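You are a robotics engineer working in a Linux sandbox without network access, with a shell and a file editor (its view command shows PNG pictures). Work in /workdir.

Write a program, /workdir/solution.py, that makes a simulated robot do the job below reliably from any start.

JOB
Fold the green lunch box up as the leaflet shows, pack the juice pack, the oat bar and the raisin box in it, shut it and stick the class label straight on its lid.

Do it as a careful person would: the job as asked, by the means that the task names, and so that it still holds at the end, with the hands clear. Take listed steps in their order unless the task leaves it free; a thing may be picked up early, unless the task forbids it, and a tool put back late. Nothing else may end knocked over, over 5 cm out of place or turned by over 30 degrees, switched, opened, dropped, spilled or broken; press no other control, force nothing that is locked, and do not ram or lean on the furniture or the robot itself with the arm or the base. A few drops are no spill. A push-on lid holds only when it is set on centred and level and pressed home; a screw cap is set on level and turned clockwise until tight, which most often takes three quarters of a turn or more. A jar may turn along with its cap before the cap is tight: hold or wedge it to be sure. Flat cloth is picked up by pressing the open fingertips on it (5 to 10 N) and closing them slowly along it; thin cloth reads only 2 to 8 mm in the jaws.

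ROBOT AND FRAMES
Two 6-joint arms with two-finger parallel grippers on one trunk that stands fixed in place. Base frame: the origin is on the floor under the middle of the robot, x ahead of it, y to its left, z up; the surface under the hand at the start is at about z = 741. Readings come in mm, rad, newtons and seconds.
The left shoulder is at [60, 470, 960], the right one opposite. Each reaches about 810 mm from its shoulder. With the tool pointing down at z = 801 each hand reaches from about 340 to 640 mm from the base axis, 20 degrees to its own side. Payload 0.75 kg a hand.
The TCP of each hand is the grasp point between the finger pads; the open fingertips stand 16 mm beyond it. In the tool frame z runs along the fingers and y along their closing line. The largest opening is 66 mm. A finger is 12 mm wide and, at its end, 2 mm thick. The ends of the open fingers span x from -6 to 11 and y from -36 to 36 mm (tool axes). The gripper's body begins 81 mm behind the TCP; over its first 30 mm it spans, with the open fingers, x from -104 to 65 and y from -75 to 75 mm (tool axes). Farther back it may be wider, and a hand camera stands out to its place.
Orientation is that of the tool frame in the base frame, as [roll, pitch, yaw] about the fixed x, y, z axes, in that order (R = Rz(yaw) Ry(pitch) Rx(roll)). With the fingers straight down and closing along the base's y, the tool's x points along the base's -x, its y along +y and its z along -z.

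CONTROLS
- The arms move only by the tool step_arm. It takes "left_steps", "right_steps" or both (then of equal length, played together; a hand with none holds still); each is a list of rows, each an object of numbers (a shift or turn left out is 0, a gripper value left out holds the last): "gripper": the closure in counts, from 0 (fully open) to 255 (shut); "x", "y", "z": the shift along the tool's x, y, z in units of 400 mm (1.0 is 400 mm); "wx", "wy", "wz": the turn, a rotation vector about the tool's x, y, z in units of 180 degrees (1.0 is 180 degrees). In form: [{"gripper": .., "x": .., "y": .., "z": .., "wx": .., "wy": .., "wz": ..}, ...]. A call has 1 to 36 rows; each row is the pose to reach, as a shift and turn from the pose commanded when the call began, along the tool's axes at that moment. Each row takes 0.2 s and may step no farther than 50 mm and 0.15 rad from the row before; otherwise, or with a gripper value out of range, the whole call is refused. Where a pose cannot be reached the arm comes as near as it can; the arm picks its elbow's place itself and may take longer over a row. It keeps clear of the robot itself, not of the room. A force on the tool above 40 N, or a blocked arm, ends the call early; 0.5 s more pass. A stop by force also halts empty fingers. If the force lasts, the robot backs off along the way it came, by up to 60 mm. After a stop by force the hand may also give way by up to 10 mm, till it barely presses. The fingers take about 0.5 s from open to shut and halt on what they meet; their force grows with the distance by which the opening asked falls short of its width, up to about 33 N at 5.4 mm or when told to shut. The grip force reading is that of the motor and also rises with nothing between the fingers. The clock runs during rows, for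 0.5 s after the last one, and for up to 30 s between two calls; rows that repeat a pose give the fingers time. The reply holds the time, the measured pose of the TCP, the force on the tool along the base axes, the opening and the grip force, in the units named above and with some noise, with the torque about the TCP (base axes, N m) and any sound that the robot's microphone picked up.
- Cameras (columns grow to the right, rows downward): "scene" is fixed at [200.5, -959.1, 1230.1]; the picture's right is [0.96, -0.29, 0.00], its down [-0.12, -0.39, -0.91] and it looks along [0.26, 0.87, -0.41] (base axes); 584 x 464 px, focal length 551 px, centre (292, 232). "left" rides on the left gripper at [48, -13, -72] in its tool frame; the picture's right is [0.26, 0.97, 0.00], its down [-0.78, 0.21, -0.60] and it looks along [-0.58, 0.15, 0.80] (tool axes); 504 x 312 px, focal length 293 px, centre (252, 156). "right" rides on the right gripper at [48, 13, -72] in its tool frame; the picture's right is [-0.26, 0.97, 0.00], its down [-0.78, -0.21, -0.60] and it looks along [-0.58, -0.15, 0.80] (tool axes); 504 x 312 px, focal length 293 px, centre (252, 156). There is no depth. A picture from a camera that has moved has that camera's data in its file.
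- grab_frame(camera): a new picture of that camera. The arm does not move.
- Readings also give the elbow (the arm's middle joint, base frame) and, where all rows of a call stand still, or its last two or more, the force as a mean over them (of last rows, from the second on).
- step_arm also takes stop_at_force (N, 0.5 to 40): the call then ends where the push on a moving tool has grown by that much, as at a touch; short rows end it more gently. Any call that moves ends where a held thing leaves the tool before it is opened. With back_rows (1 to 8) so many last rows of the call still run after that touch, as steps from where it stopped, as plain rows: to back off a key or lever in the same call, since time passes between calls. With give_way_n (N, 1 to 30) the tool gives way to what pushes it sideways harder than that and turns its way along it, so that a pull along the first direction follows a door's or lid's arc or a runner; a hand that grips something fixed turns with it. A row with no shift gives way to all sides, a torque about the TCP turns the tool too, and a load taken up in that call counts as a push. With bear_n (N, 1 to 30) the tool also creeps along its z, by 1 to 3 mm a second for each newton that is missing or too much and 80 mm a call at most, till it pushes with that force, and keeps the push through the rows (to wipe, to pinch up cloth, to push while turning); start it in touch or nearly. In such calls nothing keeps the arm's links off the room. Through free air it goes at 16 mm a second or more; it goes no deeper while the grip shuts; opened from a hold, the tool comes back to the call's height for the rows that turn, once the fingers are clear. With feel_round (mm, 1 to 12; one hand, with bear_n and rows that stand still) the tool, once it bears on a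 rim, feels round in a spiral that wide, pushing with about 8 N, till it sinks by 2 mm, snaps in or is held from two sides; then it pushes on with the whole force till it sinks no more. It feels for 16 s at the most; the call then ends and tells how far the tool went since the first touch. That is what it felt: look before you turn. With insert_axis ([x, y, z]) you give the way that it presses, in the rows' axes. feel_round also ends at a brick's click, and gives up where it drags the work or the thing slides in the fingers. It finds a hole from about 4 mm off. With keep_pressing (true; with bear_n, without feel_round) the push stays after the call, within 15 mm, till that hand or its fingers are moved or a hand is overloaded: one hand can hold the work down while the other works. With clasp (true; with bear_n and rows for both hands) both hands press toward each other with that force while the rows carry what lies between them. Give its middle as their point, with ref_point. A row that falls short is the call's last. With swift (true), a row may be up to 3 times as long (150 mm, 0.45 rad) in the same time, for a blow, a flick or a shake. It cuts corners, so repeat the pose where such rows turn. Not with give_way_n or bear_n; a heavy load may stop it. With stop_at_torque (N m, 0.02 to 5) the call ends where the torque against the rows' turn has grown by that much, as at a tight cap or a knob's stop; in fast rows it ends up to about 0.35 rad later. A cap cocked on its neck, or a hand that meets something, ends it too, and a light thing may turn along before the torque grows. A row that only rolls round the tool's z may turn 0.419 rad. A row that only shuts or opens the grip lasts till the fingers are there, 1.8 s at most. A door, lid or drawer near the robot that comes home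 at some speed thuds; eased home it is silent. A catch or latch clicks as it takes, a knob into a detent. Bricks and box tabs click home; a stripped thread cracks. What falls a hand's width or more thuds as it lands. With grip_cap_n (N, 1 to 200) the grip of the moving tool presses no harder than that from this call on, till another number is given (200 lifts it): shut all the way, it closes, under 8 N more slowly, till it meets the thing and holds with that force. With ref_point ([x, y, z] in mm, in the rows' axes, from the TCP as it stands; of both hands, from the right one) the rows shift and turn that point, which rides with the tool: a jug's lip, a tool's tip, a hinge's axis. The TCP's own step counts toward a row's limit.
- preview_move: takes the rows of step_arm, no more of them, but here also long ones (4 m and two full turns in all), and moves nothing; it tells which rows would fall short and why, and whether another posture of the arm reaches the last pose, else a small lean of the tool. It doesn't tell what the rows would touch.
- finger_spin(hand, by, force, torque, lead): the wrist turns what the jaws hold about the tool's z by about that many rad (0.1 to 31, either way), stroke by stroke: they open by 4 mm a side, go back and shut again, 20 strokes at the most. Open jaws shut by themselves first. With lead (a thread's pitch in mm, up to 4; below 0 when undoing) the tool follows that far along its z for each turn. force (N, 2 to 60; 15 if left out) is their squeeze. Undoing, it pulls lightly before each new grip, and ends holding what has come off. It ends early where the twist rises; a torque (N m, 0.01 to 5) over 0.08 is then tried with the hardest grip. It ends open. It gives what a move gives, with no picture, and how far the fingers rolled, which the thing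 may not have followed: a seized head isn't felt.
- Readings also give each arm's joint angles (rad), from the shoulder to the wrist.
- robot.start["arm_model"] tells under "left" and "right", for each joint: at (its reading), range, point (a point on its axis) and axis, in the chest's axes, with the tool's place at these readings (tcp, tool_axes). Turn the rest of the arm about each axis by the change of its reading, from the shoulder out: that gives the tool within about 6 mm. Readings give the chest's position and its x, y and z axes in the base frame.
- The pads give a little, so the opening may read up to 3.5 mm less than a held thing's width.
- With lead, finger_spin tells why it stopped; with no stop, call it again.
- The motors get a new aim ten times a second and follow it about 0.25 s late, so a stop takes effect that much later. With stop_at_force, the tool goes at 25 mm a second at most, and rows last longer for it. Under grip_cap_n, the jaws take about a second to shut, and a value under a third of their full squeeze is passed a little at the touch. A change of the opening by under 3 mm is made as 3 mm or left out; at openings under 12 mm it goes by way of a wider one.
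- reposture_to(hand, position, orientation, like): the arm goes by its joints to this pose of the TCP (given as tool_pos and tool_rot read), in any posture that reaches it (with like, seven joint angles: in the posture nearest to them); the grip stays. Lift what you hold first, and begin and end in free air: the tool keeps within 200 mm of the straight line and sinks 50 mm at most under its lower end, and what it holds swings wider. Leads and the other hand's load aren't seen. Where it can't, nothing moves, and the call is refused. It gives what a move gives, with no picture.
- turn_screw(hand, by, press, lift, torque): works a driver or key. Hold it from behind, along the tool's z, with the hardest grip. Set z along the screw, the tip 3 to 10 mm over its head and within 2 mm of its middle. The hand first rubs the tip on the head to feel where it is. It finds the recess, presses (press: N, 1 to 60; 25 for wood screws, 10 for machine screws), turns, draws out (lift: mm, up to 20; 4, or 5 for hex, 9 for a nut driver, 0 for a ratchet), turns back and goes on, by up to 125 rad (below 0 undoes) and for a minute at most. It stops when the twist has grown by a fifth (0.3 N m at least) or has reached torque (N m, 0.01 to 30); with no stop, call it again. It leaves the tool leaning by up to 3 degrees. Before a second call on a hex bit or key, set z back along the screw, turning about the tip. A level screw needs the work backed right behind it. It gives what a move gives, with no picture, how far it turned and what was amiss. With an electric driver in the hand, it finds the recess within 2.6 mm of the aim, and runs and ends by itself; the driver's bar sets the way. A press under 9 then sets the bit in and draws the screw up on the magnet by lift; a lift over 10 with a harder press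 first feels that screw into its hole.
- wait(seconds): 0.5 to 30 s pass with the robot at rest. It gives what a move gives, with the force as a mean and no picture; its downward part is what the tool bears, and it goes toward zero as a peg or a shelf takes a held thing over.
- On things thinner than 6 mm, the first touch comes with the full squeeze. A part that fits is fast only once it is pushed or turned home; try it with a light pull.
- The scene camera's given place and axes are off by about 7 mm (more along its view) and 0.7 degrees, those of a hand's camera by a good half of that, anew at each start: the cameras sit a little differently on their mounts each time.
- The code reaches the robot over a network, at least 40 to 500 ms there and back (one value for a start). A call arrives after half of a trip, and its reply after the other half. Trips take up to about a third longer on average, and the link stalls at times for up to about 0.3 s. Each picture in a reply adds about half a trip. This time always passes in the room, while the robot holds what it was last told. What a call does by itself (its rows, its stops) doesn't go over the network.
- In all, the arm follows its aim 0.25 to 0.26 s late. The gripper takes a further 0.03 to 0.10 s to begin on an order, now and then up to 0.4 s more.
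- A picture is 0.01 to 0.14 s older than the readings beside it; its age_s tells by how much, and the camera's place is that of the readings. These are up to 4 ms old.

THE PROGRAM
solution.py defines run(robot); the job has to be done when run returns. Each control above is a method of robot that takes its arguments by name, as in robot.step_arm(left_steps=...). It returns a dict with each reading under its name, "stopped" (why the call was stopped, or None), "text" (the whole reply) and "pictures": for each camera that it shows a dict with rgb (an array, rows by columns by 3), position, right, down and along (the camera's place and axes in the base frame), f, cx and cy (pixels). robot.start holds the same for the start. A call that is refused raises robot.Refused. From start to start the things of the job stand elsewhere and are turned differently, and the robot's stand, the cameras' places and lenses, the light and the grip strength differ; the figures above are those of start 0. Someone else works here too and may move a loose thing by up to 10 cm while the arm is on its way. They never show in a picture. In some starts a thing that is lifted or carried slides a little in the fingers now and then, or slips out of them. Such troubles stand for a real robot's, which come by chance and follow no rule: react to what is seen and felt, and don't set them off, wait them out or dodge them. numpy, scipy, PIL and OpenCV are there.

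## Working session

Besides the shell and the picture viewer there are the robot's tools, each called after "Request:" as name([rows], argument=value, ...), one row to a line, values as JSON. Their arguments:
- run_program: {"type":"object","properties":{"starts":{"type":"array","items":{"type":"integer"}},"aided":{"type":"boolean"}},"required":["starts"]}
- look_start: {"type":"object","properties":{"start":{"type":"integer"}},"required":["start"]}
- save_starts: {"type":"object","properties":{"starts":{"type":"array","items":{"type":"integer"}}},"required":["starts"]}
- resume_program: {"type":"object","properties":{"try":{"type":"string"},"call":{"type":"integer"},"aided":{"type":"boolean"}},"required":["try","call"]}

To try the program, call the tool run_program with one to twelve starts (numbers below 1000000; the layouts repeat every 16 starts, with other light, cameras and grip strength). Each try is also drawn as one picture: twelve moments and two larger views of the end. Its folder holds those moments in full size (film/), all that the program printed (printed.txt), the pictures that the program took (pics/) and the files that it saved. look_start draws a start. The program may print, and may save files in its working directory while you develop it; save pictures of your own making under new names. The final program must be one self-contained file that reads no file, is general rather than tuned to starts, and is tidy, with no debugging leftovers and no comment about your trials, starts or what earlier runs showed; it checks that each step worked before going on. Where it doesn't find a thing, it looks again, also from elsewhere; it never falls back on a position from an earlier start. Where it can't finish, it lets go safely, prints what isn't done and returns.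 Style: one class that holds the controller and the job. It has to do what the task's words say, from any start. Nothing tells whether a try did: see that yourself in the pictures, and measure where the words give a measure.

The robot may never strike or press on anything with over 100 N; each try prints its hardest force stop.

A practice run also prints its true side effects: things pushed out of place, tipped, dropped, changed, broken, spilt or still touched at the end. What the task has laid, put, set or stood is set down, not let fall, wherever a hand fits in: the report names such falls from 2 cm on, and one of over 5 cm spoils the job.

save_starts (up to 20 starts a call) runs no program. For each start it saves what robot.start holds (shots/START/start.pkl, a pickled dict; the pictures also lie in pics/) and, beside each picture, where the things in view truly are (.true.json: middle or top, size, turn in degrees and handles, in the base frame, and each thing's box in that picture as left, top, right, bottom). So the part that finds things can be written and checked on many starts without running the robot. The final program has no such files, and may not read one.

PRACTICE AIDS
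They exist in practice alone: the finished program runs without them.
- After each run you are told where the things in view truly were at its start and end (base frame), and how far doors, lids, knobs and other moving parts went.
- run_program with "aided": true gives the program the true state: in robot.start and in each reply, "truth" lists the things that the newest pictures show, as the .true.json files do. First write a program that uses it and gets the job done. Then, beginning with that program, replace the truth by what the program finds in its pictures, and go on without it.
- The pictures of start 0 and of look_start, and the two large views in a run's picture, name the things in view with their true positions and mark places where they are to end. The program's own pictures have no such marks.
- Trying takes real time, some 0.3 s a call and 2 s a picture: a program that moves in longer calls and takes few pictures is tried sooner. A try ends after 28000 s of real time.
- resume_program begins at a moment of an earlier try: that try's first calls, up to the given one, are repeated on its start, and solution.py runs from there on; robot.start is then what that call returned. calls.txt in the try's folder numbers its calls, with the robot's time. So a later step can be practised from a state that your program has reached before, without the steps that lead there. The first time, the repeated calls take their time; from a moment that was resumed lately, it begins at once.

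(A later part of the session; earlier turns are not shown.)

View /tmp/a.png

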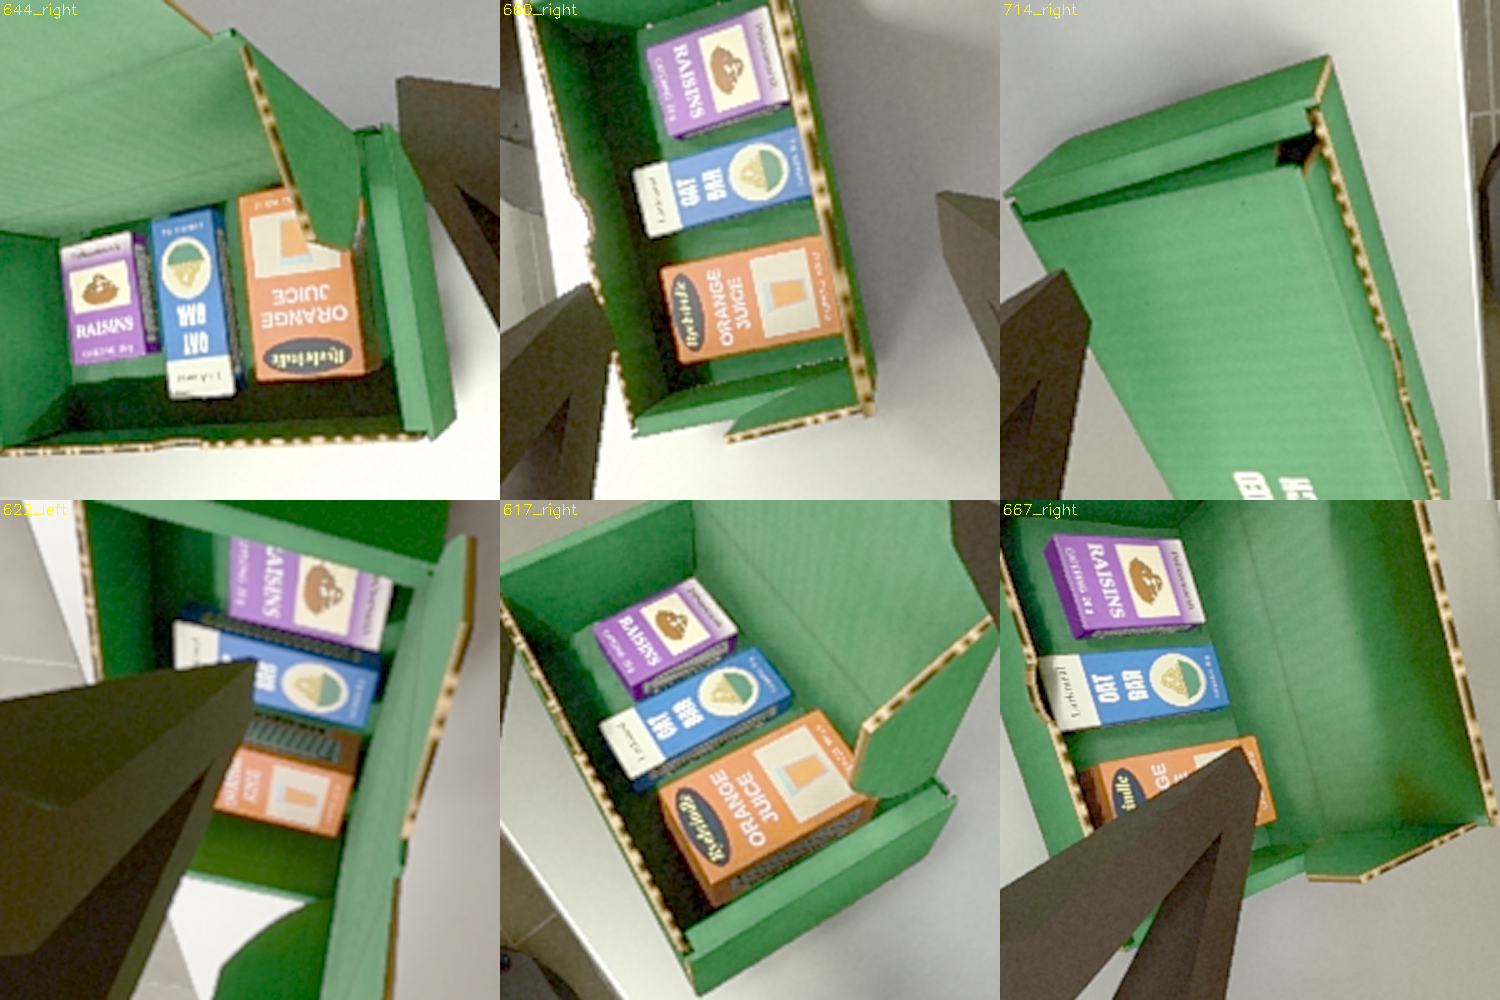

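```bash
cd /workdir; cmp solution.py runs/159_start98/solution.py && echo same; cd dev; python3 ed.py bear_down insist move expect track review 2>/dev/null | cut -c1-150; cd ..; sed -n 158,186p solution.py; python3 - <<'E'
import glob
for d in sorted(glob.glob('/workdir/runs/15[89]_*')):
    L=[l.split() for l in open(d+'/calls.txt') if l[0].isdigit()]
    w=[i for i,l in enumerate(L) if l[3]=='wait']
    if not w: continue
    i=w[-1]; j=i
    while L[j][3]!='grab_frame': j-=1
    print(d[-12:],L[i][0],[round(float(L[k][1])-float(L[k-1][1]),1) for k in range(j+1,i)])
E
python3 - <<'E'
import cv2,numpy as np
d='/workdir/runs/159_start102/pics/'
T=[]
for f,c,r in (('644_right',(290,150),100),('660_right',(250,110),100),('714_right',(240,120),100),('622_left',(185,120),100),('617_right',(270,190),100),('667_right',(170,130),130)):
    im=cv2.imread(d+f+'.png'); t=im[max(c[1]-r,0):c[1]+r,c[0]-r:c[0]+r]
    t=cv2.resize(t,(500,500),interpolation=cv2.INTER_CUBIC); t=np.clip(255*(t/255.)**0.5,0,255).astype(np.uint8)
    cv2.putText(t,f,(2,14),0,0.5,(0,255,255),1);T.append(t)
cv2.imwrite('/tmp/a.png',np.vstack([np.hstack(T[:3]),np.hstack(T[3:])]))
E
```

```text
same
    def bear_down(self, waypoints, most, **how):
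        """A move against springy card, with as much push (N) as it takes to keep the fingertips at their height."""
        for waypoint in waypoints:
            push = self.push
            self.insist([waypoint], push=push, **how)
            wanted = np.clip(push + self.held_up(waypoint) / self.softness(), 0, most)
            if abs(self.held_up(waypoint)) > 2.5 and wanted != push:
                self.insist([waypoint], push=wanted)

    def insist(self, waypoints, **how):
        """A move in which card may slide out from between the fingers."""
        for waypoint in waypoints:
            for _ in range(6):
                with contextlib.suppress(Slipped):
                    self.move([waypoint], **how)
                    break

    def move(self, waypoints, stride=32.0, swing=6.0, dwell=0, push=0.0, **options):
        """Moves the working hand through (true pose, opening) waypoints; by the last it presses down with push (N)."""
        hand = self.hand
        q = self.aim[hand] + self.offsets(hand)
        q -= self.push * self.give(q)
        poses, openings = self.rows([(self.forward(hand, q), self.opening[hand])] + list(waypoints), stride, swing)
        qs = self.inverse(hand, poses + poses[-1:] * dwell, np.sign(q[4]))
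        if self.joint_room(np.vstack([q, qs])) < -0.1:
            raise Setback('the hand cannot follow the way')
        qs += [force * self.give(q) for q, force in zip(qs, np.linspace(push and self.push, push, len(qs) + 1)[1:])]
        self.push = push
        self.drive(hand, qs - self.offsets(hand), openings + openings[-1:] * dwell, **options)

    def expect(self, angles, beyond=40, slide=12):
        """Looks how near some creases have come to the angles that a stroke should have left them at, unless they are locked."""
        angles = {name: angle for name, angle in angles.items() if name not in self.locked_creases()}
        self.state = self.bent(angles)
        self.review({name: angle + beyond for name, angle in angles.items()}, slide)

    def track(self, angles, slide):
        """Looks how far the box has slid, along its own axes, while the hand brought some creases to about these angles."""
        before, self.state = self.state, self.bent(angles)
        self.loosen(slide)
        self.doubt(angles)
        self.observe([self.snap('scene'), self.snap(self.hand)], scales=(8, 5, 2.5, 1))
        return apply(inv(self.footing(before)), self.state[:3])

    def review(self, doubts=None, slide=6.0):
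        """Looks what a stroke has done to the box, from more sides if the first look shows too little."""
        self.loosen(slide, 3.0)
        views = [self.snap(self.hand)]
        for attempt, side in enumerate((None, 60, -60, 20, -100, 100)):
            if attempt == 3:
                self.park(self.hand)
                self.find_box([self.snap('scene')])
            if attempt:
                middle = self.cloud(self.box_bodies()).mean(0)
                views.append(self.look(middle, apply(turn(Z, self.state[YAW] + side), vec(0, -0.7, 1)), 300))
            some = [self.snap('scene')] + views[-2:]
            if (attempt > 1 or sum(self.agreement(view, self.state, self.panels)[0]
                                   for view in some) > 100) and self.observe(some, doubts):
                shares = {None: 0.6 if attempt else 0.8, **dict.fromkeys(doubts or (), 0.5)}
                if attempt > 1 or all(self.explains(some, self.state, share, name) for name, share in shares.items()):
                    self.follow_leaflet(some[0])
                    return
        raise Setback('the box cannot be made out')


# The blank, lying flat: panel -> (parent, direction away from the crease, crease's distance, outline for x >= 0).
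CARD = 3.0
LID_TOP = 60.0
SETTING_TIME = 8
MIDDLE_PANELS = {
    'floor': (None, Y, 0, [(97, -54), (97, 54)]),
    'front': ('floor', -Y, 54, [(0, -101), (5.5, -102.5), (9.5, -106.5), (11, -112.7), (96.5, -112.7), (96.5, -54)]),
    'back': ('floor', Y, 54, [(96.5, 54), (96.5, 113.3)]),
    'lid': ('back', Y, 112, [(88.5, 112), (88.5, 218.5)]),
    'flap': ('lid', Y, 216.5, [(82.8, 216.5), (82.6, 254.1), (77, 264.9), (65.8, 271.3)]),
}
SIDE_PANELS = {
    'front ear': ('front', X, 95, [(95, -110.6), (120.7, -109.1), (145.7, -95), (145.8, -61.5), (141, -56.7), (95, -58.1)]),
    'back ear': ('back', X, 95, [(95, 58.1), (141, 56.7), (145.8, 61.5), (145.7, 95), (120.7, 109.1), (95, 110.6)]),
    'outer': ('floor', X, 98.2, [(98.2, -56), (158, -55.3), (158, 55.3), (98.2, 56)]),
    'top': ('outer', X, 156.2, [(156.2, -51.5), (163, -51.3), (163, 51.3), (156.2, 51.5)]),
    'inner': ('top', X, 163, [(163, -51.3), (221, -48.2), (221, 48.2), (163, 51.3)]),
    'wing': ('lid', X, 87, [(87, 115.1), (102.1, 120.5), (112.3, 128), (122.8, 139),
                            (136.9, 160.6), (136.9, 194.8), (87, 212.7)]),
}
SIDES = {'left': -1, 'right': 1}
LOCKED = {'front': 89, 'back': 89, 'front ear': 90, 'back ear': 90, 'outer': 90, 'top': 81, 'inner': 98}
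SHUT = {'lid': 90, 'flap': 90}
INNER, OUTER = 1, -1

# The sizes of the food.
FOOD = {'juice pack': vec(45, 78, 30), 'raisin box': vec(42, 60, 18), 'oat bar': vec(32, 84, 17)}

/158_start88 638 [1.4, 1.5, 1.9, 1.3, 1.2, 0.9]
/158_start89 662 [1.4, 1.5, 1.9, 1.4, 1.3, 0.8]
/158_start90 603 [1.9, 1.7, 2.1, 1.4, 1.4, 1.1]
/158_start91 684 [1.6, 1.6, 1.9, 1.3, 1.3, 0.9]
/158_start92 597 [2.0, 1.0, 1.5, 0.8, 1.8, 1.3, 1.2, 0.9]
/158_start93 668 [2.0, 2.0, 2.2, 1.6, 1.6, 1.3]
/158_start94 628 [1.5, 1.9, 1.8, 1.1, 1.2, 0.8]
/158_start95 723 [1.5, 1.7, 1.8, 1.3, 1.2, 0.8]
/158_start96 632 [2.0, 1.2, 1.6, 1.9, 1.4, 1.3, 1.0]
/158_start97 439 [3.1, 3.1, 2.8]
159_start100 720 [1.3, 1.4, 1.8, 1.2, 1.2, 0.8]
159_start101 646 [1.6, 1.9, 2.0, 1.3, 1.3, 0.8]
159_start102 674 [1.8, 1.4, 1.1, 1.7, 0.9, 1.9, 1.3, 1.3, 0.9]
159_start103 654 [1.5, 1.4, 1.8, 1.3, 1.2, 1.0]
159_start108 658 [1.6, 1.7, 2.0, 1.5, 1.4, 1.0]
159_start110 607 [1.6, 1.4, 1.9, 1.2, 1.3, 0.8]
159_start111 673 [1.4, 1.4, 1.8, 1.3, 1.2, 0.8]
159_start113 688 [1.5, 0.8, 1.4, 1.8, 1.2, 1.3, 0.8]
/159_start98 646 [1.6, 1.0, 1.4, 2.0, 1.2, 1.2, 0.8]
/159_start99 619 [1.5, 1.4, 1.8, 1.2, 1.2, 0.8]
```

View /tmp/a.png

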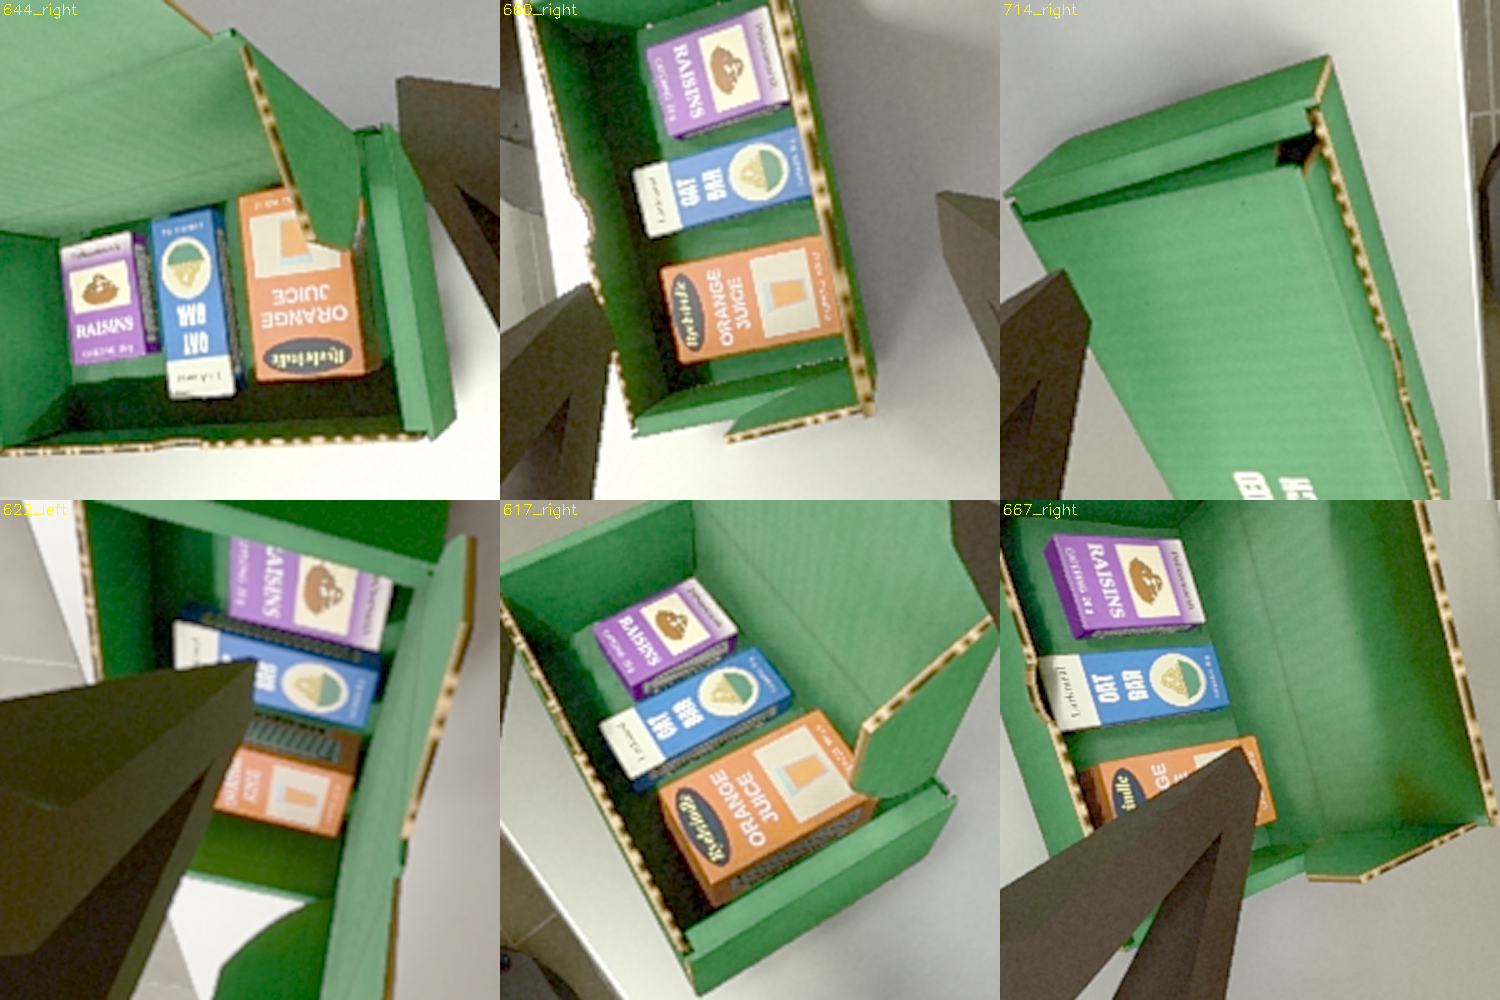

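```bash
cd /workdir; python3 - <<'E'
for s in (102,103,101):
    L=[l.split() for l in open(f'/workdir/runs/159_start{s}/calls.txt') if l[0].isdigit()]
    i=[i for i,l in enumerate(L) if l[3]=='wait'][-1]
    print(s,' '.join(f"{L[k][0]}{L[k][3][0]}:{float(L[k][1])-float(L[k-1][1]):.1f}" for k in range(i-36,i+1)))
E
head -3 runs/159_start102/calls.txt; cd dev; python3 ed.py rows drive across spring_back held_up softness observe doubt | cut -c1-150; cat harness.py; ls -d ../runs/1[3-5]*/log.pkl | wc -l
```

```text
102 638s:2.0 639s:2.1 640s:1.9 641s:1.7 642s:1.3 643s:0.9 644g:0.2 645g:0.3 646s:1.8 647s:0.9 648g:0.3 649g:0.3 650s:2.0 651g:0.1 652g:0.4 653s:2.2 654g:0.2 655g:0.3 656s:2.2 657g:0.2 658g:0.3 659s:2.0 660g:0.2 661g:0.4 662s:1.8 663g:0.2 664g:0.3 665s:1.8 666s:1.4 667s:1.1 668s:1.7 669s:0.9 670s:1.9 671s:1.3 672s:1.3 673s:0.9 674w:8.6
103 618g:0.2 619g:0.2 620s:1.9 621s:2.0 622s:1.9 623s:1.6 624s:1.7 625s:0.9 626g:0.1 627g:0.2 628s:2.0 629g:0.1 630g:0.3 631s:1.9 632g:0.1 633g:0.3 634s:1.8 635g:0.2 636g:0.2 637s:2.0 638s:1.0 639g:0.2 640g:0.2 641s:1.7 642s:0.9 643g:0.1 644g:0.3 645s:1.5 646g:0.1 647g:0.3 648s:1.5 649s:1.4 650s:1.8 651s:1.3 652s:1.2 653s:1.0 654w:8.6
101 610g:0.3 611s:2.0 612s:2.0 613s:1.9 614s:1.7 615s:1.3 616s:0.8 617g:0.2 618g:0.3 619s:2.0 620g:0.2 621g:0.3 622s:2.0 623s:0.8 624g:0.3 625g:0.3 626s:2.2 627g:0.2 628g:0.3 629s:2.8 630s:1.0 631g:0.2 632g:0.4 633s:1.8 634s:0.8 635g:0.2 636g:0.3 637s:2.0 638g:0.2 639g:0.3 640s:1.6 641s:1.9 642s:2.0 643s:1.3 644s:1.3 645s:0.8 646w:8.7
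1 1.2 s reposture_to
2 2.2 s reposture_to
3 2.4 s grab_frame
    @staticmethod
    def rows(waypoints, stride=32.0, swing=6.0):
        """Cuts the way between (pose, opening) waypoints into rows; the first waypoint is left out."""
        poses, openings = [], []
        for (a, wide_a), (b, wide_b) in zip(waypoints, waypoints[1:]):
            n = int(np.ceil(max(norm(b[:3, 3] - a[:3, 3]) / stride, norm(turn_between(a, b)) / swing,
                                abs(wide_b - wide_a) / min(stride, 22), 0.01)))
            for share in np.arange(1, n + 1) / n:
                poses.append(blend(a, b, share))
                openings.append(wide_a + share * (wide_b - wide_a))
        return poses, openings

    def drive(self, hand, qs, openings, **options):
        """Runs a hand through postures (as read), one a row, aiming ahead by the joints' lag."""
        poses = []
        for q in qs:
            self.friction[hand] = np.clip(self.friction[hand] + (q - self.aim[hand]) / 0.001, -1, 1)
            self.aim[hand] = q
            poses.append(self.forward(hand, q + self.lag(q, self.friction[hand])))
        poses, openings = self.rows([(self.command[hand], self.opening[hand])] + list(zip(poses, openings)),
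                                    *(1 + 2 * options.get('swift', False)) * vec(49, 8.4))
        openings = self.in_steps(self.opening[hand], openings)
        for first in range(0, len(poses), 36):
            base, rows = self.command[hand], []
            for pose, opening in zip(poses[first:first + 36], openings[first:]):
                values = np.r_[apply(inv(base), pose[:3, 3]) / 400, turn_between(base, pose) / 180,
                               np.clip(255 * (1 - opening / OPEN), 0, 255)]
                rows.append(dict(zip(('x', 'y', 'z', 'wx', 'wy', 'wz', 'gripper'), values.tolist())))
            self.call('step_arm', **{hand + '_steps': rows}, **options)
            self.command[hand], self.opening[hand] = pose, opening
            if self.reply['stopped']:
                self.command[hand], self.aim[hand] = self.read_pose(hand), self.read_joints(hand)
                self.push = 0.0
                self.adrift.add(hand)
                raise (Slipped if 'left the tool' in self.reply['stopped'] else Setback)(self.reply['stopped'])
            self.mind_shortfall(hand, [base] + poses[first:])

    def across(self, name, along=0.0, flip=1, pitch=0.0, base=None):
        """Gives a maker of waypoints in the plane across a crease.

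        Its point is (outward, upward) from the crease, and its lean is the direction from the
        fingertips to the wrist, counted like the crease's angle. Pitch leans the hand along the crease.
        """
        panel = self.panels[name]
        base = self.panel_poses()[panel.parent] if base is None else base
        plane = np.array([panel.out, Z])

        def waypoint(point, lean, opening, finger=0):
            back = polar(1, lean) @ plane
            origin = panel.pivot + along * panel.axis + point @ plane + 4.9 * abs(sin(pitch)) * back
            pose = frame(origin, -back * cos(pitch) - panel.axis * sin(pitch), flip * polar(1, lean + 90) @ plane)
            return self.at_tip(base @ pose, opening, finger * flip)
        return waypoint

    @staticmethod
    def spring_back(peak):
        """The angle that a crease keeps of the one that it was held at."""
        return 0.64 * peak - 7

    def held_up(self, waypoint):
        """How far the fingertips stand above a waypoint."""
        return apply(self.tool() - waypoint[0], TIP)[2]

    def softness(self):
        """How far (mm) the fingertips yield to one newton from below."""
        q = self.posture(self.hand)
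        return apply(self.tool() - self.forward(self.hand, q + self.give(q)), TIP)[2]

    def observe(self, views, doubts=None, scales=(5, 2.5, 1, 1)):
        """Updates the estimate from the views. The doubts give, for some creases, the largest angle that they may have."""
        doubts = doubts or {}
        self.doubt(doubts)
        for lost in (False, True):
            state = self.state
            if lost:
                self.loosen(slide=40)
                state = self.search(views, state, 130, np.arange(-40, 41, 8))
            state, covariance = self.refine(views, state, doubts, scales)
            for _ in range(2 * self.explains(views, state, 0.3)):
                name, better = self.stray_crease(views, state)
                if not name:
                    break
                self.doubt([name])
                state, covariance = self.fit(views, better, scales, self.panels)
            if self.explains(views, state, 0.4) and not self.explains(views, state, 0.87):
                self.loosen(5, 0)
                nudged = [state + np.pad(polar(7, state[YAW] + way), (0, STATES - 2)) for way in range(0, 360, 90)]
                fits = [(state, covariance)] + [self.refine(views, guess, doubts, (1, 1, 1)) for guess in nudged]
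                state, covariance = max(fits, key=lambda fit: self.likeness(views, fit[0]) + 150 * (fit is fits[0]))
            if self.explains(views, state, 0.6):
                self.state, self.covariance = state, covariance
                return True
        return False

    def doubt(self, names):
        for name in names:
            self.covariance[self.panels[name].index, self.panels[name].index] += 20 ** 2


import builtins,pickle,base64,zlib,time,traceback
np.set_printoptions(precision=1,suppress=True,linewidth=220)
MOCK=None
_out=open('out.txt','w')
def print(*a): builtins.print(*[x[:150] if isinstance(x,str) and x.startswith('Setback') else x for x in a],file=_out,flush=True)
TN={'front':'front wall','back':'back wall','lid':'lid','flap':'tuck flap'}
for _s in SIDES:
    TN.update({f'{_s} front ear':f'{_s} front ear',f'{_s} back ear':f'{_s} back ear',f'{_s} outer':f'{_s} outer wall',f'{_s} top':f'{_s} wall top',f'{_s} inner':f'{_s} inner wall',f'{_s} wing':f'{_s} lid wing'})
def abbr(n): return ''.join(w[0] for w in n.split()) if ' ' in n else {'lid':'lid'}.get(n,n[:2])
class Spy:
    def __init__(s,r): s.r=r; s.start=r.start; s.Refused=r.Refused; s.n=0; s.truth={}; s.new={}; s.note(r.start); s.log=[]
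    def note(s,L):
        s.new={t['name'].replace('green lunch box ',''):t for t in L.get('truth') or []}; s.truth.update(s.new)
    def __getattr__(s,name):
        def call(**k):
            L=getattr(s.r,name)(**k); s.n+=1; s.note(L)
            if name!='grab_frame' or 'heard' in L['text']:
                extra=[l for l in L['text'].split('\n') if not l.startswith(('left_','right_','t:','chest','left joints','right joints','stops so far'))]
                if extra: print('  !',s.n,' '.join(extra).split(';')[0][:110])
            return L
        return call
KEEP=('peaks','parked','aim','adrift','push','variant','command','friction','opening','hand','things','casts','state','covariance','load','workers','table','memory','clicks','done','tries','packed','middle','on_table','label_across')
class Dev(LunchBoxJob):
    verbose=0; cheat=False
    def __init__(s,robot):
        super().__init__(Spy(robot)); s.obs=[]; s.pics={}; s.ck={}; s.finds=[]
        if CKPT:
            d=pickle.loads(zlib.decompress(base64.b85decode(CKPT))); s.robot.n=d.pop('n'); s.robot.truth=d.pop('truth'); s.__dict__.update(d); s.load=None
    def mark(s,name):
        s.ck[name]=pickle.dumps(dict({k:getattr(s,k) for k in KEEP if hasattr(s,k) and k!='load'},n=s.robot.n,truth=s.robot.truth)); print('== MARK',name,s.robot.n,'t',s.reply['t'],'cpu',round(time.process_time()))
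    def prepare(s,cam,pic):
        v=super().prepare(cam,pic); v.n=s.robot.n
        s.pics[v.n,cam]=dict(pic={k:x for k,x in pic.items() if k!='rgb'},reply={k:x for k,x in s.reply.items() if k not in('pictures','truth','text','arm_model')},truth=s.robot.new,state=s.state.copy())
        return v
    def brief(s,T=None):
        T=s.robot.new if T is None else T; b=T.get('green lunch box'); o=''
        if b: o='d%s %.1f t%s '%(apply(inv(s.footing()),vec(*b['centre'])-1.5*Z),wrap(b['yaw']-s.state[YAW]),b['tilt'])
        return o+' '.join('%s=%.0f'%(abbr(n),T[t]['now']) for n,t in TN.items() if t in T and abs(T[t]['now']-s.angle(n))>1.5)
    def observe(s,views,doubts=None,*a,**k):
        s.obs.append(dict(views=[(v.n,v.camera) for v in views],doubts=doubts,a=a,k=k,state=s.state.copy(),cov=s.covariance.copy(),things=pickle.dumps({n:(t.body.corners,t.pose) for n,t in s.things.items()}),casts={c:[np.median(x,0)] if x else [] for c,x in s.casts.items()},truth=dict(s.robot.truth)))
        old=s.state.copy(); ok=super().observe(views,doubts,*a,**k); T={}
        for v in views: T.update(s.pics[v.n,v.camera]['truth'])
        s.obs[-1].update(after=s.state.copy(),seen=T,ok=ok)
        print('obs%d'%(len(s.obs)-1),views[-1].n,''.join(v.camera[0] for v in views),'ok' if ok else 'FAIL','%d/%d'%s.quality[::-1],'mv %.0f %.0f'%(norm((s.state-old)[:2]),(s.state-old)[YAW]),' '.join('%s:%.0f'%(abbr(n) if n!='floor' else 'tip',s.angle(n)) for n,p in s.panels.items() if abs(s.state-old)[p.index]>2),'|',s.brief(T))
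        if s.cheat:
            for n,t in TN.items():
                if t in T and abs(T[t]['now']-s.angle(n))>3: s.state[s.panels[n].index]=T[t]['now']
        return ok
    def explains(s,views,state,share,crease=None):
        r=super().explains(views,state,share,crease); s.quality=tuple(sum(s._ag[-len(views):])); s._ag=[]; return r
    _ag=[]
    def agreement(s,*a,**k):
        r=super().agreement(*a,**k); s._ag=s._ag[-5:]+[r]; return r
    chunk=0
    def move(s,w,*a,**k):
        if s.chunk and len(w)>s.chunk+2:
            p=k.get('push',0); p0=s.push
            for i in range(0,len(w),s.chunk): s.move(w[i:i+s.chunk],*a,**dict(k,push=p and p0+(p-p0)*min(1,(i+s.chunk)/len(w))))
            return
        try: super().move(w,*a,**k)
        finally:
            if s.verbose:
                R=s.footing()[:3,:3]
                print('  mv',s.robot.n,'err',(apply(s.tool(),TIP)-apply(w[-1][0],TIP))@R,'F',(np.array(s.reply[s.hand+'_contact_force'])@R).round(),'w %.0f/%.1f %.0f'%(w[-1][1],s.width(),s.reply[s.hand+'_gripper_force']),'p%.0f'%s.push,*([np.int32(1000*(s.read_joints(s.hand)-s.aim[s.hand])),''.join('-0+'[int(round(f))+1] for f in s.friction[s.hand])] if s.verbose>1 else []))
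            if s.trace: s.S('  >')
    trace=False; shown={}
    def S(s,tag,all=False):
        s.robot.grab_frame(camera='scene'); T=s.robot.truth; b=T['green lunch box']; o=[]
        for n,t in TN.items():
            if t in T and abs(T[t]['now']-s.shown.get(n,0))>1.5: o.append('%s=%.0f'%(abbr(n),T[t]['now'])); s.shown[n]=T[t]['now']
        if s.handpics: s.robot.grab_frame(camera=s.hand)
        if o or tag!='  >': print(tag,s.robot.n,'t%.0f w%.1f p%.0f'%(s.reply['t'],s.width(),s.push),'box %.0f %.0f'%tuple(apply(inv(s.footing()),vec(*b['centre']))[:2]),round(wrap(b['yaw']-s.state[YAW])),b['tilt'],*o)
    def perform(s,*strokes,**k):
        def spy(st):
            if hasattr(st.act,'spied'): return st
            def act(legs,**v):
                d=s.state[:3]-SHOULDER[s.hand]
                print('DO',s.last,'t%.0f'%s.reply['t'],st.name.replace(' the ',' '),s.hand[0],*[x if isinstance(x,str) else np.int32(x[:2,3] if np.ndim(x)==2 else x) for x in v.values()],'@%.0f %.0f %.0f'%(*s.state[:2],wrap(s.state[YAW])),'r%.0f/%.0f'%(norm(d[:2]),wrap(s.state[YAW]-bearing(d))))
                if MOCK: MOCK.doing=st.name
                if st.name.split()[0] in s.watch: s.trace=True
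                try: return st.act(legs,**v)
                finally:
                    s.trace=False
                    if st.name.split()[0] in('lift','fold','lock','shut','right'): s.S('  =')
                    if st.name.split()[0] in('pack','stick','press'): s.items()
            act.spied=1; return st._replace(act=act)
        return super().perform(*map(spy,strokes),**k)
    def get_ready(s,*a):
        r=super().get_ready(*a)
        s.ck['s%d'%s.robot.n]=pickle.dumps(dict({k:getattr(s,k) for k in KEEP if hasattr(s,k) and k!='load'},n=s.robot.n,truth=s.robot.truth)); s.last=s.robot.n
        return r
    watch=(); caps=dict(lift=5,fold=5,lock=1,shut=2,pack=3,set=3,take=5,stick=1,clear=3)
    def is_stuck(s):
        return s.setbacks>3 or any(c>s.caps.get(n.split()[0],99) for n,c in s.tries.items() if not (n.split()[0] in('lock','shut') and n.split()[2] in s.done))
    def T(s,r,chunk=0,hand=False):
        def act(legs,**v):
            s.trace=True; s.chunk=chunk; s.handpics=hand
            try: r.act(legs,**v)
            finally: s.trace=False; s.chunk=0; s.handpics=False
        return r._replace(act=act)
    def peeling(s,*w):
        r=super().peeling(*w)
        def act(legs,**v): print('  way',w); r.act(legs,**v)
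        return r._replace(act=act)
    handpics=False
    def items(s):
        if MOCK: return
        T=s.robot.truth; b=T['back wall']; yaw=bearing(b['axis']); yaw=s.state[YAW]+wrap(yaw-s.state[YAW],180)
        B=shift(vec(*b['centre'][:2],s.state[TABLE]))@turn(Z,yaw)@shift(-54*Y)
        print('  items',*['%s %s %.0f t%s;'%(n[:3],apply(inv(B),vec(*T[n]['centre'])).round(),wrap(T[n]['yaw']-yaw,180),T[n]['tilt']) for n in list(FOOD)+['class label'] if n in T and norm(vec(*T[n]['centre'])-B[:3,3])<120])
    def find(s,view,name,near,reach):
        rec=dict(view=(view.n,view.camera),name=name,near=near,reach=reach,state=s.state.copy(),things=pickle.dumps({n:(t.body.corners,t.pose) for n,t in s.things.items()}),casts={c:[np.median(x,0)] if x else [] for c,x in s.casts.items()})
        ok=super().find(view,name,near,reach); t=s.pics[view.n,view.camera]['truth'].get({'feeder':'class label'}.get(name,name)); s.finds.append(dict(rec,truth=t))
        if t and view.camera!='scene':
            P=shift(vec(*t['centre']))@turn(Z,t['yaw']); D=inv(P)@s.things[name].pose if ok else None
            if not ok or s.lk<.75 or norm(D[:2,3])>15 or abs(wrap(bearing(D[:,0]),180))>4:
                print('find%d'%(len(s.finds)-1),view.n,name,reach,'%.2f'%s.lk,*([D[:3,3],round(wrap(bearing(D[:,0]),180))] if ok else ['FAIL']))
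                if s.cheat and name in FOOD and (not ok or norm(D[:2,3])>9 or abs(wrap(bearing(D[:,0]),180))>8):
                    P[2,3]=s.state[TABLE]+FOOD[name][2]/2; s.things[name]=SimpleNamespace(body=solid(corners(*np.outer(FOOD[name],(-.5,.5)))),pose=P); ok=True
        return ok
    def glimpse(s,*a):
        r=super().glimpse(*a); s.lk=r[0]; return r
    lk=1
    def why(s,st,hand='left',chart=True):
        make,variants,moving=st.plan,st.variants,st.moving
        R=np.arange(260,661,50); A=np.arange(-180,180,10); M=np.full((len(R),len(A)),-1.); PP=s.panel_poses()
        for v in variants:
            poses,_=s.course(make(**v)); B=[(b,p) for p in poses for b in [s.lens[hand]]+s.gripper]
            g={n:s.gap(B,apply(PP[n],s.panels[n].body.cloud)) for n in s.panels if n not in moving}; g['table']=min(apply(p,b.corners)[:,2].min() for b,p in B)-s.state[TABLE]
            bad={n:round(x) for n,x in g.items() if x<1}
            if bad: print(*v.values(),bad); continue
            mv=np.array([[s.footing(s.placed((60+r,SHOULDER[hand][1],a))) for a in A] for r in R])@inv(s.footing())
            for b in(1,-1): M=np.maximum(M,s.joint_room(s.inverse(hand,mv[:,:,None]@np.array(poses),b)))
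        d=s.state[:3]-SHOULDER[hand]; print('    -180     -90      0        90   now r %.0f yaw %.0f'%(norm(d[:2]),wrap(s.state[YAW]-bearing(d))))
        for r,m in zip(R,M):
            if chart and m.max()>0: print(r,''.join('#' if x>.15 else '+' if x>0 else '.' for x in m))
    def check_things(s):
        T=s.robot.truth; o=''
        for n,t in s.things.items():
            k={'feeder':'class label'}.get(n,n)
            if k in T: o+=' %s %s %.1f'%(n[:3],t.pose[:3,3]-T[k]['centre'],wrap(bearing(t.pose[:,0])-T[k]['yaw'],180))
        print('things',o)
    def angles(s,cam='scene'):
        s.snap(cam); T=s.robot.truth; print('   now',' '.join('%s=%.0f'%(abbr(n),T[t]['now']) for n,t in TN.items() if t in T and abs(T[t]['now'])>2))
def run(robot):
    j=Dev(robot)
    try: test(j)
    except Exception as e: print(*['%s:%d'%(f.name,f.lineno) for f in traceback.extract_tb(e.__traceback__)][1:],repr(e))
    finally:
        j.mark('end'); pickle.dump(dict(obs=j.obs,pics=j.pics,ck=j.ck,finds=j.finds),open('log.pkl','wb'))
68
```

```bash
cd /workdir; cat > /tmp/tk.py <<'E'
import glob,pickle,sys,numpy as np,re,os
sys.path.insert(0,'/workdir/runs/159_start98')
import solution as S
names=None
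src=open(S.__file__).read()
for d in sorted(glob.glob('/workdir/runs/1[3-5]*/log.pkl')):
    try: L=pickle.load(open(d,'rb'))
    except Exception as e: continue
    out=[]
    for o in L['obs']:
        T=o.get('seen') or {}
        if 'lid' in T and 'tuck flap' in T and T['lid']['now']>40 and T['tuck flap']['now']>50:
            n,c=o['views'][-1]; r=L['pics'][n,c]['reply']
            w=min(r['left_gripper_width'],r['right_gripper_width'])
            out.append('%.0f/%.0f w%.0f'%(T['lid']['now'],T['tuck flap']['now'],w))
            if o['k'].get('scales')!=(8,5,2.5,1): break
    if len(out)>2: print(d.split('/')[-2],' | '.join(out))
E
timeout 200 python3 /tmp/tk.py; grep -h -A14 "DO.*shut lid" runs/15[5-7]*/out.txt | grep -v "^DO.*\(take\|drag\)" | cut -c1-120 | grep "lid:[5-9]\|= " | head -60
```

```text
130_start1 41/113 w40 | 53/114 w38 | 90/90 w66
132_start22 43/110 w42 | 52/115 w35 | 91/89 w41
132_start34 42/110 w42 | 52/118 w36 | 91/88 w41
132_start4 41/108 w42 | 52/110 w38 | 55/53 w66
132_start42 41/105 w40 | 52/108 w36 | 89/90 w41
132_start44 41/110 w41 | 51/112 w38 | 89/90 w41
132_start5 42/114 w40 | 54/115 w36 | 92/88 w40
136_start4 42/107 w42 | 51/118 w34 | 55/128 w28 | 61/124 w29 | 88/92 w66
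137_start21 51/116 w35 | 57/114 w36 | 63/114 w36 | 91/88 w66
137_start45 41/110 w42 | 50/121 w33 | 58/115 w33 | 64/114 w33 | 91/88 w41
137_start48 41/110 w41 | 51/122 w33 | 57/121 w33 | 64/115 w33 | 90/90 w41
137_start49 50/123 w36 | 54/121 w36 | 62/119 w36 | 90/90 w66
137_start50 41/114 w40 | 51/117 w37 | 57/115 w37 | 64/114 w37 | 90/89 w41
139_start40 45/119 w35 | 52/119 w35 | 61/117 w35 | 88/91 w66
140_start46 47/120 w36 | 54/114 w37 | 62/113 w37 | 88/92 w66
140_start51 45/108 w42 | 55/121 w34 | 62/120 w34 | 67/117 w33 | 91/88 w41
140_start53 49/123 w34 | 56/116 w36 | 64/119 w33 | 91/88 w66
140_start54 42/111 w42 | 49/116 w36 | 56/113 w36 | 61/113 w36 | 88/92 w41
140_start55 50/124 w34 | 56/116 w36 | 65/111 w36 | 91/89 w66
140_start56 50/120 w34 | 58/116 w34 | 64/115 w34 | 91/89 w41
140_start57 41/108 w42 | 51/122 w33 | 55/116 w33 | 62/120 w29 | 88/92 w66
141_start58 42/108 w42 | 52/119 w34 | 59/119 w34 | 64/118 w34 | 90/90 w66
141_start59 47/122 w37 | 54/117 w37 | 59/115 w37 | 86/93 w41
141_start61 40/112 w40 | 51/115 w36 | 56/115 w36 | 62/115 w36 | 89/91 w66
141_start62 41/108 w41 | 50/118 w33 | 58/117 w33 | 64/115 w33 | 89/90 w66
141_start63 44/111 w42 | 51/116 w35 | 59/111 w35 | 67/115 w29 | 91/88 w41
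141_start64 49/121 w36 | 56/120 w36 | 63/118 w36 | 91/89 w40
141_start65 50/123 w35 | 55/116 w35 | 62/116 w35 | 89/91 w66
141_start66 45/112 w41 | 52/116 w36 | 59/113 w36 | 64/113 w36 | 91/89 w41
141_start68 50/118 w34 | 56/117 w33 | 62/110 w34 | 89/91 w66
144_start73 50/125 w36 | 57/111 w41 | 65/116 w36 | 91/89 w66
144_start74 50/116 w34 | 57/116 w34 | 63/114 w34 | 88/91 w66
146_start71 40/112 w42 | 51/118 w35 | 55/116 w35 | 62/112 w36 | 88/91 w66
148_start78 48/118 w35 | 57/117 w35 | 63/116 w35 | 89/91 w66
148_start79 50/125 w34 | 58/123 w35 | 64/122 w35 | 91/88 w66
148_start80 41/112 w40 | 52/118 w35 | 57/117 w35 | 63/117 w35 | 89/90 w41
148_start81 50/116 w41 | 56/115 w41 | 63/114 w41 | 91/88 w66
148_start83 50/117 w35 | 56/117 w35 | 62/116 w35 | 91/89 w41
148_start84 52/119 w37 | 56/116 w37 | 63/114 w37 | 89/90 w66
148_start85 50/119 w34 | 56/117 w34 | 62/117 w34 | 88/91 w41
148_start86 43/106 w41 | 52/115 w34 | 57/115 w34 | 63/114 w34 | 90/90 w66
148_start87 44/110 w41 | 53/115 w34 | 59/115 w34 | 65/114 w34 | 91/88 w41
156_start83 43/108 w42 | 52/120 w34 | 57/121 w33 | 63/120 w33 | 91/88 w66
157_start83 41/108 w42 | 51/119 w34 | 58/119 w33 | 63/114 w33 | 89/90 w66
obs7 771 sr ok 69/73 mv 1 -0 lid:54 fl:118 | d[-3.3  1.1  2.7] -0.4 t0 ba=91 lid=52 fl=120 lt=84 lw=88 rt=87 ri=93 rw=88
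obs8 774 sr ok 70/74 mv 1 0 lid:59 fl:117 | d[-4.   1.2  2.7] -0.5 t0 ba=91 lid=57 fl=121 lt=84 lw=88 rt=87 ri=93 rw=88
obs9 777 sr ok 67/70 mv 2 -0 lid:65 fl:121 | d[-3.   2.8  2.7] -0.1 t0 ba=91 lid=63 lt=84 lw=88 rt=87 ri=93 rw=88
obs10 789 srr ok 206/232 mv 4 -0 lid:85 fl:88 | d[-2.6  3.5  2.7] 0.1 t0 ba=91 lid=91 lt=84 li=96 lw=89 rt=87 ri=93 rw=8
  = 791 t1676 w65.9 p0 box -3 4 0 0 fr=89 ba=91 lid=91 fl=88 lfe=90 lbe=90 lo=90 lt=84 li=96 lw=89 rfe=90 rbe=90 ro=90 r
obs7 771 sr ok 66/68 mv 1 -0 lid:53 fl:118 | d[-3.2  2.4  2.7] -0.3 t0 lid=51 lt=83 lw=88 rt=87 ri=93 rw=88
obs8 775 sr ok 68/70 mv 1 0 lid:60 | d[-2.9  2.3  2.7] -0.3 t0 lid=58 fl=119 lt=83 lw=88 rt=87 ri=93 rw=88
obs9 780 sr ok 70/74 mv 1 -0 lid:65 | d[-2.   2.8  2.7] -0.1 t0 lid=63 lt=83 lw=88 rt=87 ri=93 rw=88
obs10 794 srr ok 202/230 mv 3 0 lid:85 fl:88 | d[-2.8  2.8  2.7] -0.2 t0 ba=91 lid=89 fl=90 lt=83 li=96 lw=89 rt=87 ri=9
  = 799 t1692 w65.9 p0 box -3 3 0 0 fr=89 ba=91 lid=89 fl=90 lfe=90 lbe=90 lo=90 lt=83 li=96 lw=89 rfe=90 rbe=89 ro=90 r
```

```bash
cd /workdir; cat > /tmp/v.py <<'E'
import cv2,numpy as np,glob,os
T=[]
for s in (98,99,100,101,103,108,110,111,113):
    d=f'runs/159_start{s}/'
    fs=sorted(f for f in glob.glob(d+'pics/*.png') if 'scene' not in f)[-48:]
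    best=None
    for f in fs:
        im=cv2.imread(f); h,sa,v=cv2.split(cv2.cvtColor(im,cv2.COLOR_BGR2HSV)); ok=(sa>110)&(v>45)
        c=min((ok&(h>=a)&(h<=b)).sum() for a,b in((2,13),(100,118),(125,160)))
        if c>250 or best is None or (best[0]<=250 and c>best[0]): best=(c,f,im)
    a=cv2.resize(best[2],(340,230)); a=np.clip(255*(a/255.)**0.7,0,255).astype(np.uint8)
    cv2.putText(a,f'{s} '+os.path.basename(best[1])[:-4],(2,16),0,0.55,(0,255,255),2)
    im=cv2.imread(sorted(glob.glob(d+'film/*.png'))[-1]); h,sa,v=cv2.split(cv2.cvtColor(im,cv2.COLOR_BGR2HSV))
    m=cv2.morphologyEx(((h>45)&(h<85)&(sa>120)&(v>20)).astype(np.uint8),cv2.MORPH_OPEN,np.ones((5,5)))
    n,_,st,ce=cv2.connectedComponentsWithStats(m); k=1+st[1:,4].argmax(); r=int(max(st[k,2:4])*0.8)+8
    b=cv2.resize(cv2.getRectSubPix(im,(2*r,2*r),tuple(ce[k])),(230,230),interpolation=cv2.INTER_CUBIC)
    T.append(np.hstack([a,np.clip(255*(b/255.)**0.6,0,255).astype(np.uint8)]))
cv2.imwrite('/tmp/a.png',np.vstack([np.hstack(T[i:i+3]) for i in (0,3,6)]))
im=cv2.imread('runs/159_start102/pics/629_left.png')[200:310,235:365]
im2=cv2.imread('runs/159_start102/pics/656_right.png')[15:125,315:445]
cv2.imwrite('/tmp/b.png',cv2.resize(np.hstack([im,im2])[::-1,::-1],None,fx=4,fy=4,interpolation=cv2.INTER_CUBIC))
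E
python3 /tmp/v.py; for s in 98 99 100 101 103 108 110 111 113; do echo "== $s"; cut -c1-150 runs/159_start$s/printed.txt; done; cmp solution.py runs/159_start98/solution.py && echo "solution.py is the validated file"; grep -nE "open\(|pickle|truth|imwrite|np\.save|np\.load" solution.py
```

```text
== 98
The label lies on the lid, 1 degrees from straight.
== 99
The label lies on the lid, 2 degrees from straight.
== 100
The label lies on the lid, 1 degrees from straight.
== 101
The label lies on the lid, 0 degrees from straight.
== 103
Setback in folding the box: the fingers missed the juice pack
Setback in packing the oat bar: the fingers missed the oat bar
The label lies on the lid, 0 degrees from straight.
== 108
Setback in packing the raisin box: stopped in row 5 (right hand): the force on the tool passed its limit at 40 N (the readings are from after the stop
Setback in packing the raisin box: the fingers missed the raisin box
The label lies on the lid, 0 degrees from straight.
== 110
The label lies on the lid, 0 degrees from straight.
== 111
Setback in folding the box: stopped in row 27 (right hand): the held thing left the tool; the commanded pose is now the measured one
Setback in folding the box: the fingers missed the oat bar
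Setback in folding the box: stopped in row 1 (right hand): the held thing left the tool; the commanded pose is now the measured one
The label lies on the lid, 1 degrees from straight.
== 113
The label lies on the lid, 0 degrees from straight.
solution.py is the validated file
```

View /tmp/a.png

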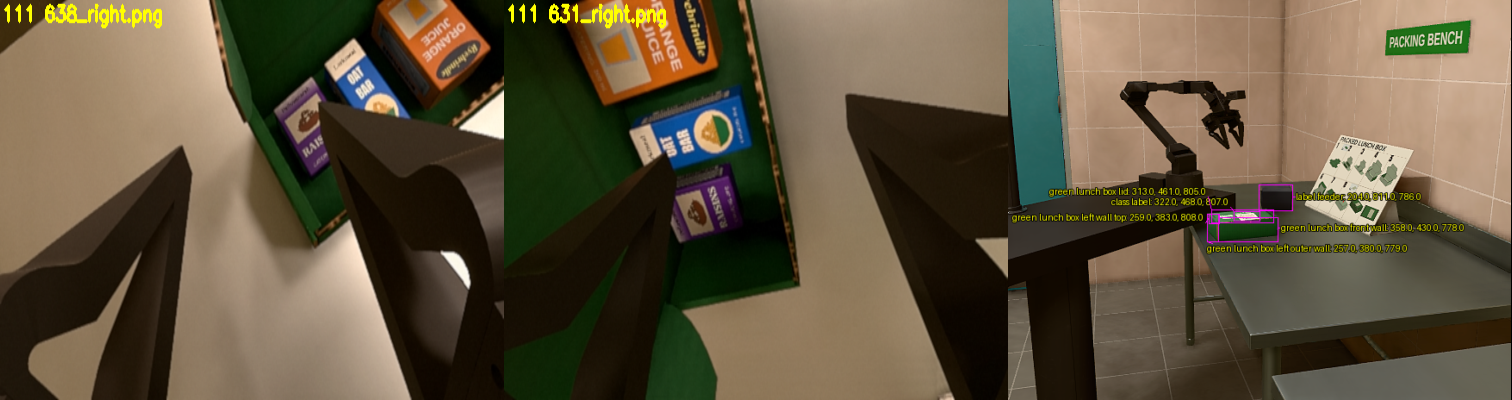

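View /tmp/b.png

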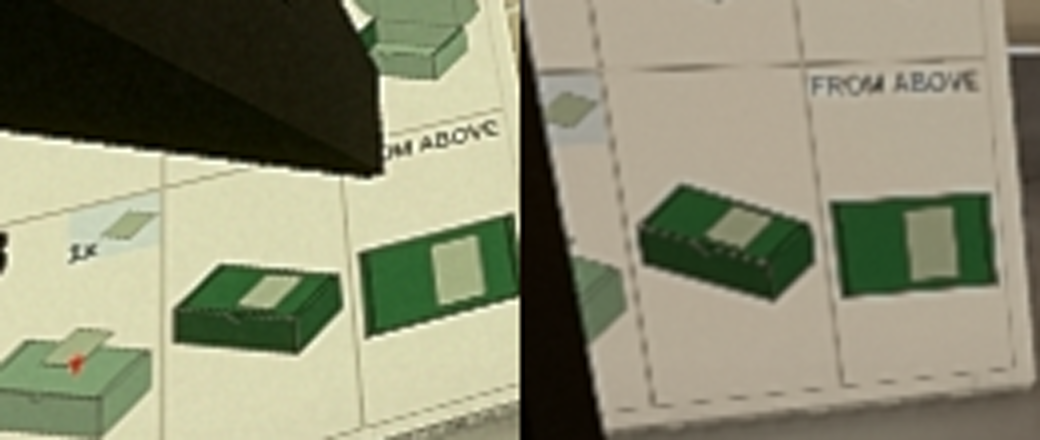

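```bash
cd /workdir; python3 - <<'E'
import cv2,numpy as np,glob,os
R=[]
for f in sorted(f for f in glob.glob('runs/159_start111/pics/*.png') if 'scene' not in f)[-48:]:
    im=cv2.imread(f); h,sa,v=cv2.split(cv2.cvtColor(im,cv2.COLOR_BGR2HSV))
    c=min(((sa>s)&(v>45)&(h>=a)&(h<=b)).sum() for a,b,s in((2,16,190),(100,118,110),(125,160,110)))
    R.append((c,f))
T=[]
for c,f in sorted(R)[-2:]:
    a=cv2.imread(f); cv2.putText(a,'111 '+os.path.basename(f),(2,16),0,0.55,(0,255,255),2); T.append(cv2.resize(a,(504,400)))
T.append(cv2.resize(cv2.imread('runs/159_start98/film.png')[600:1000,68:572],(504,400)))
cv2.imwrite('/tmp/a.png',np.hstack(T))
E
cmp solution.py runs/159_start98/solution.py && echo same
```

```text
same
```

View /tmp/a.png

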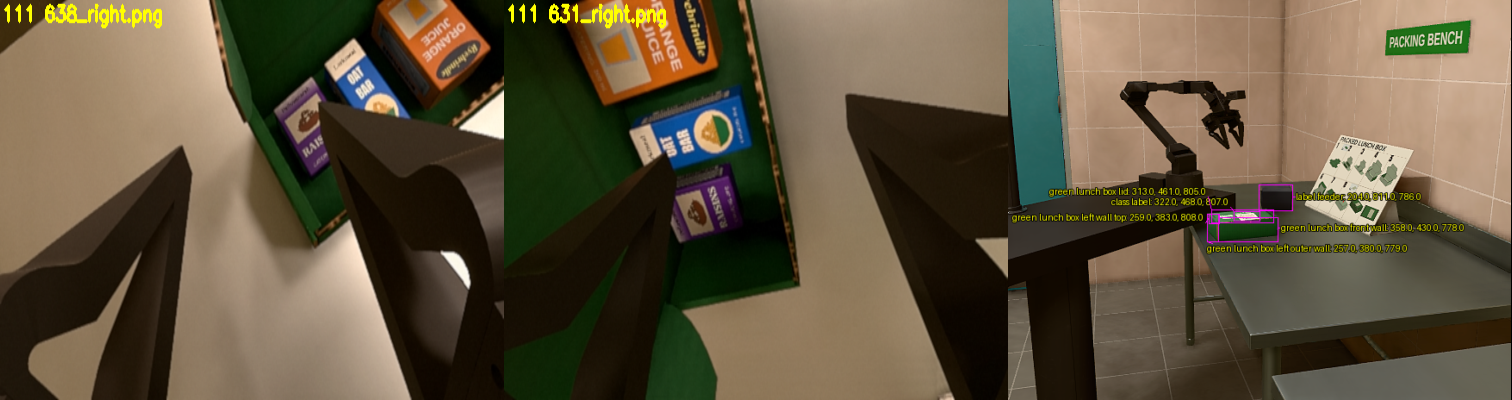

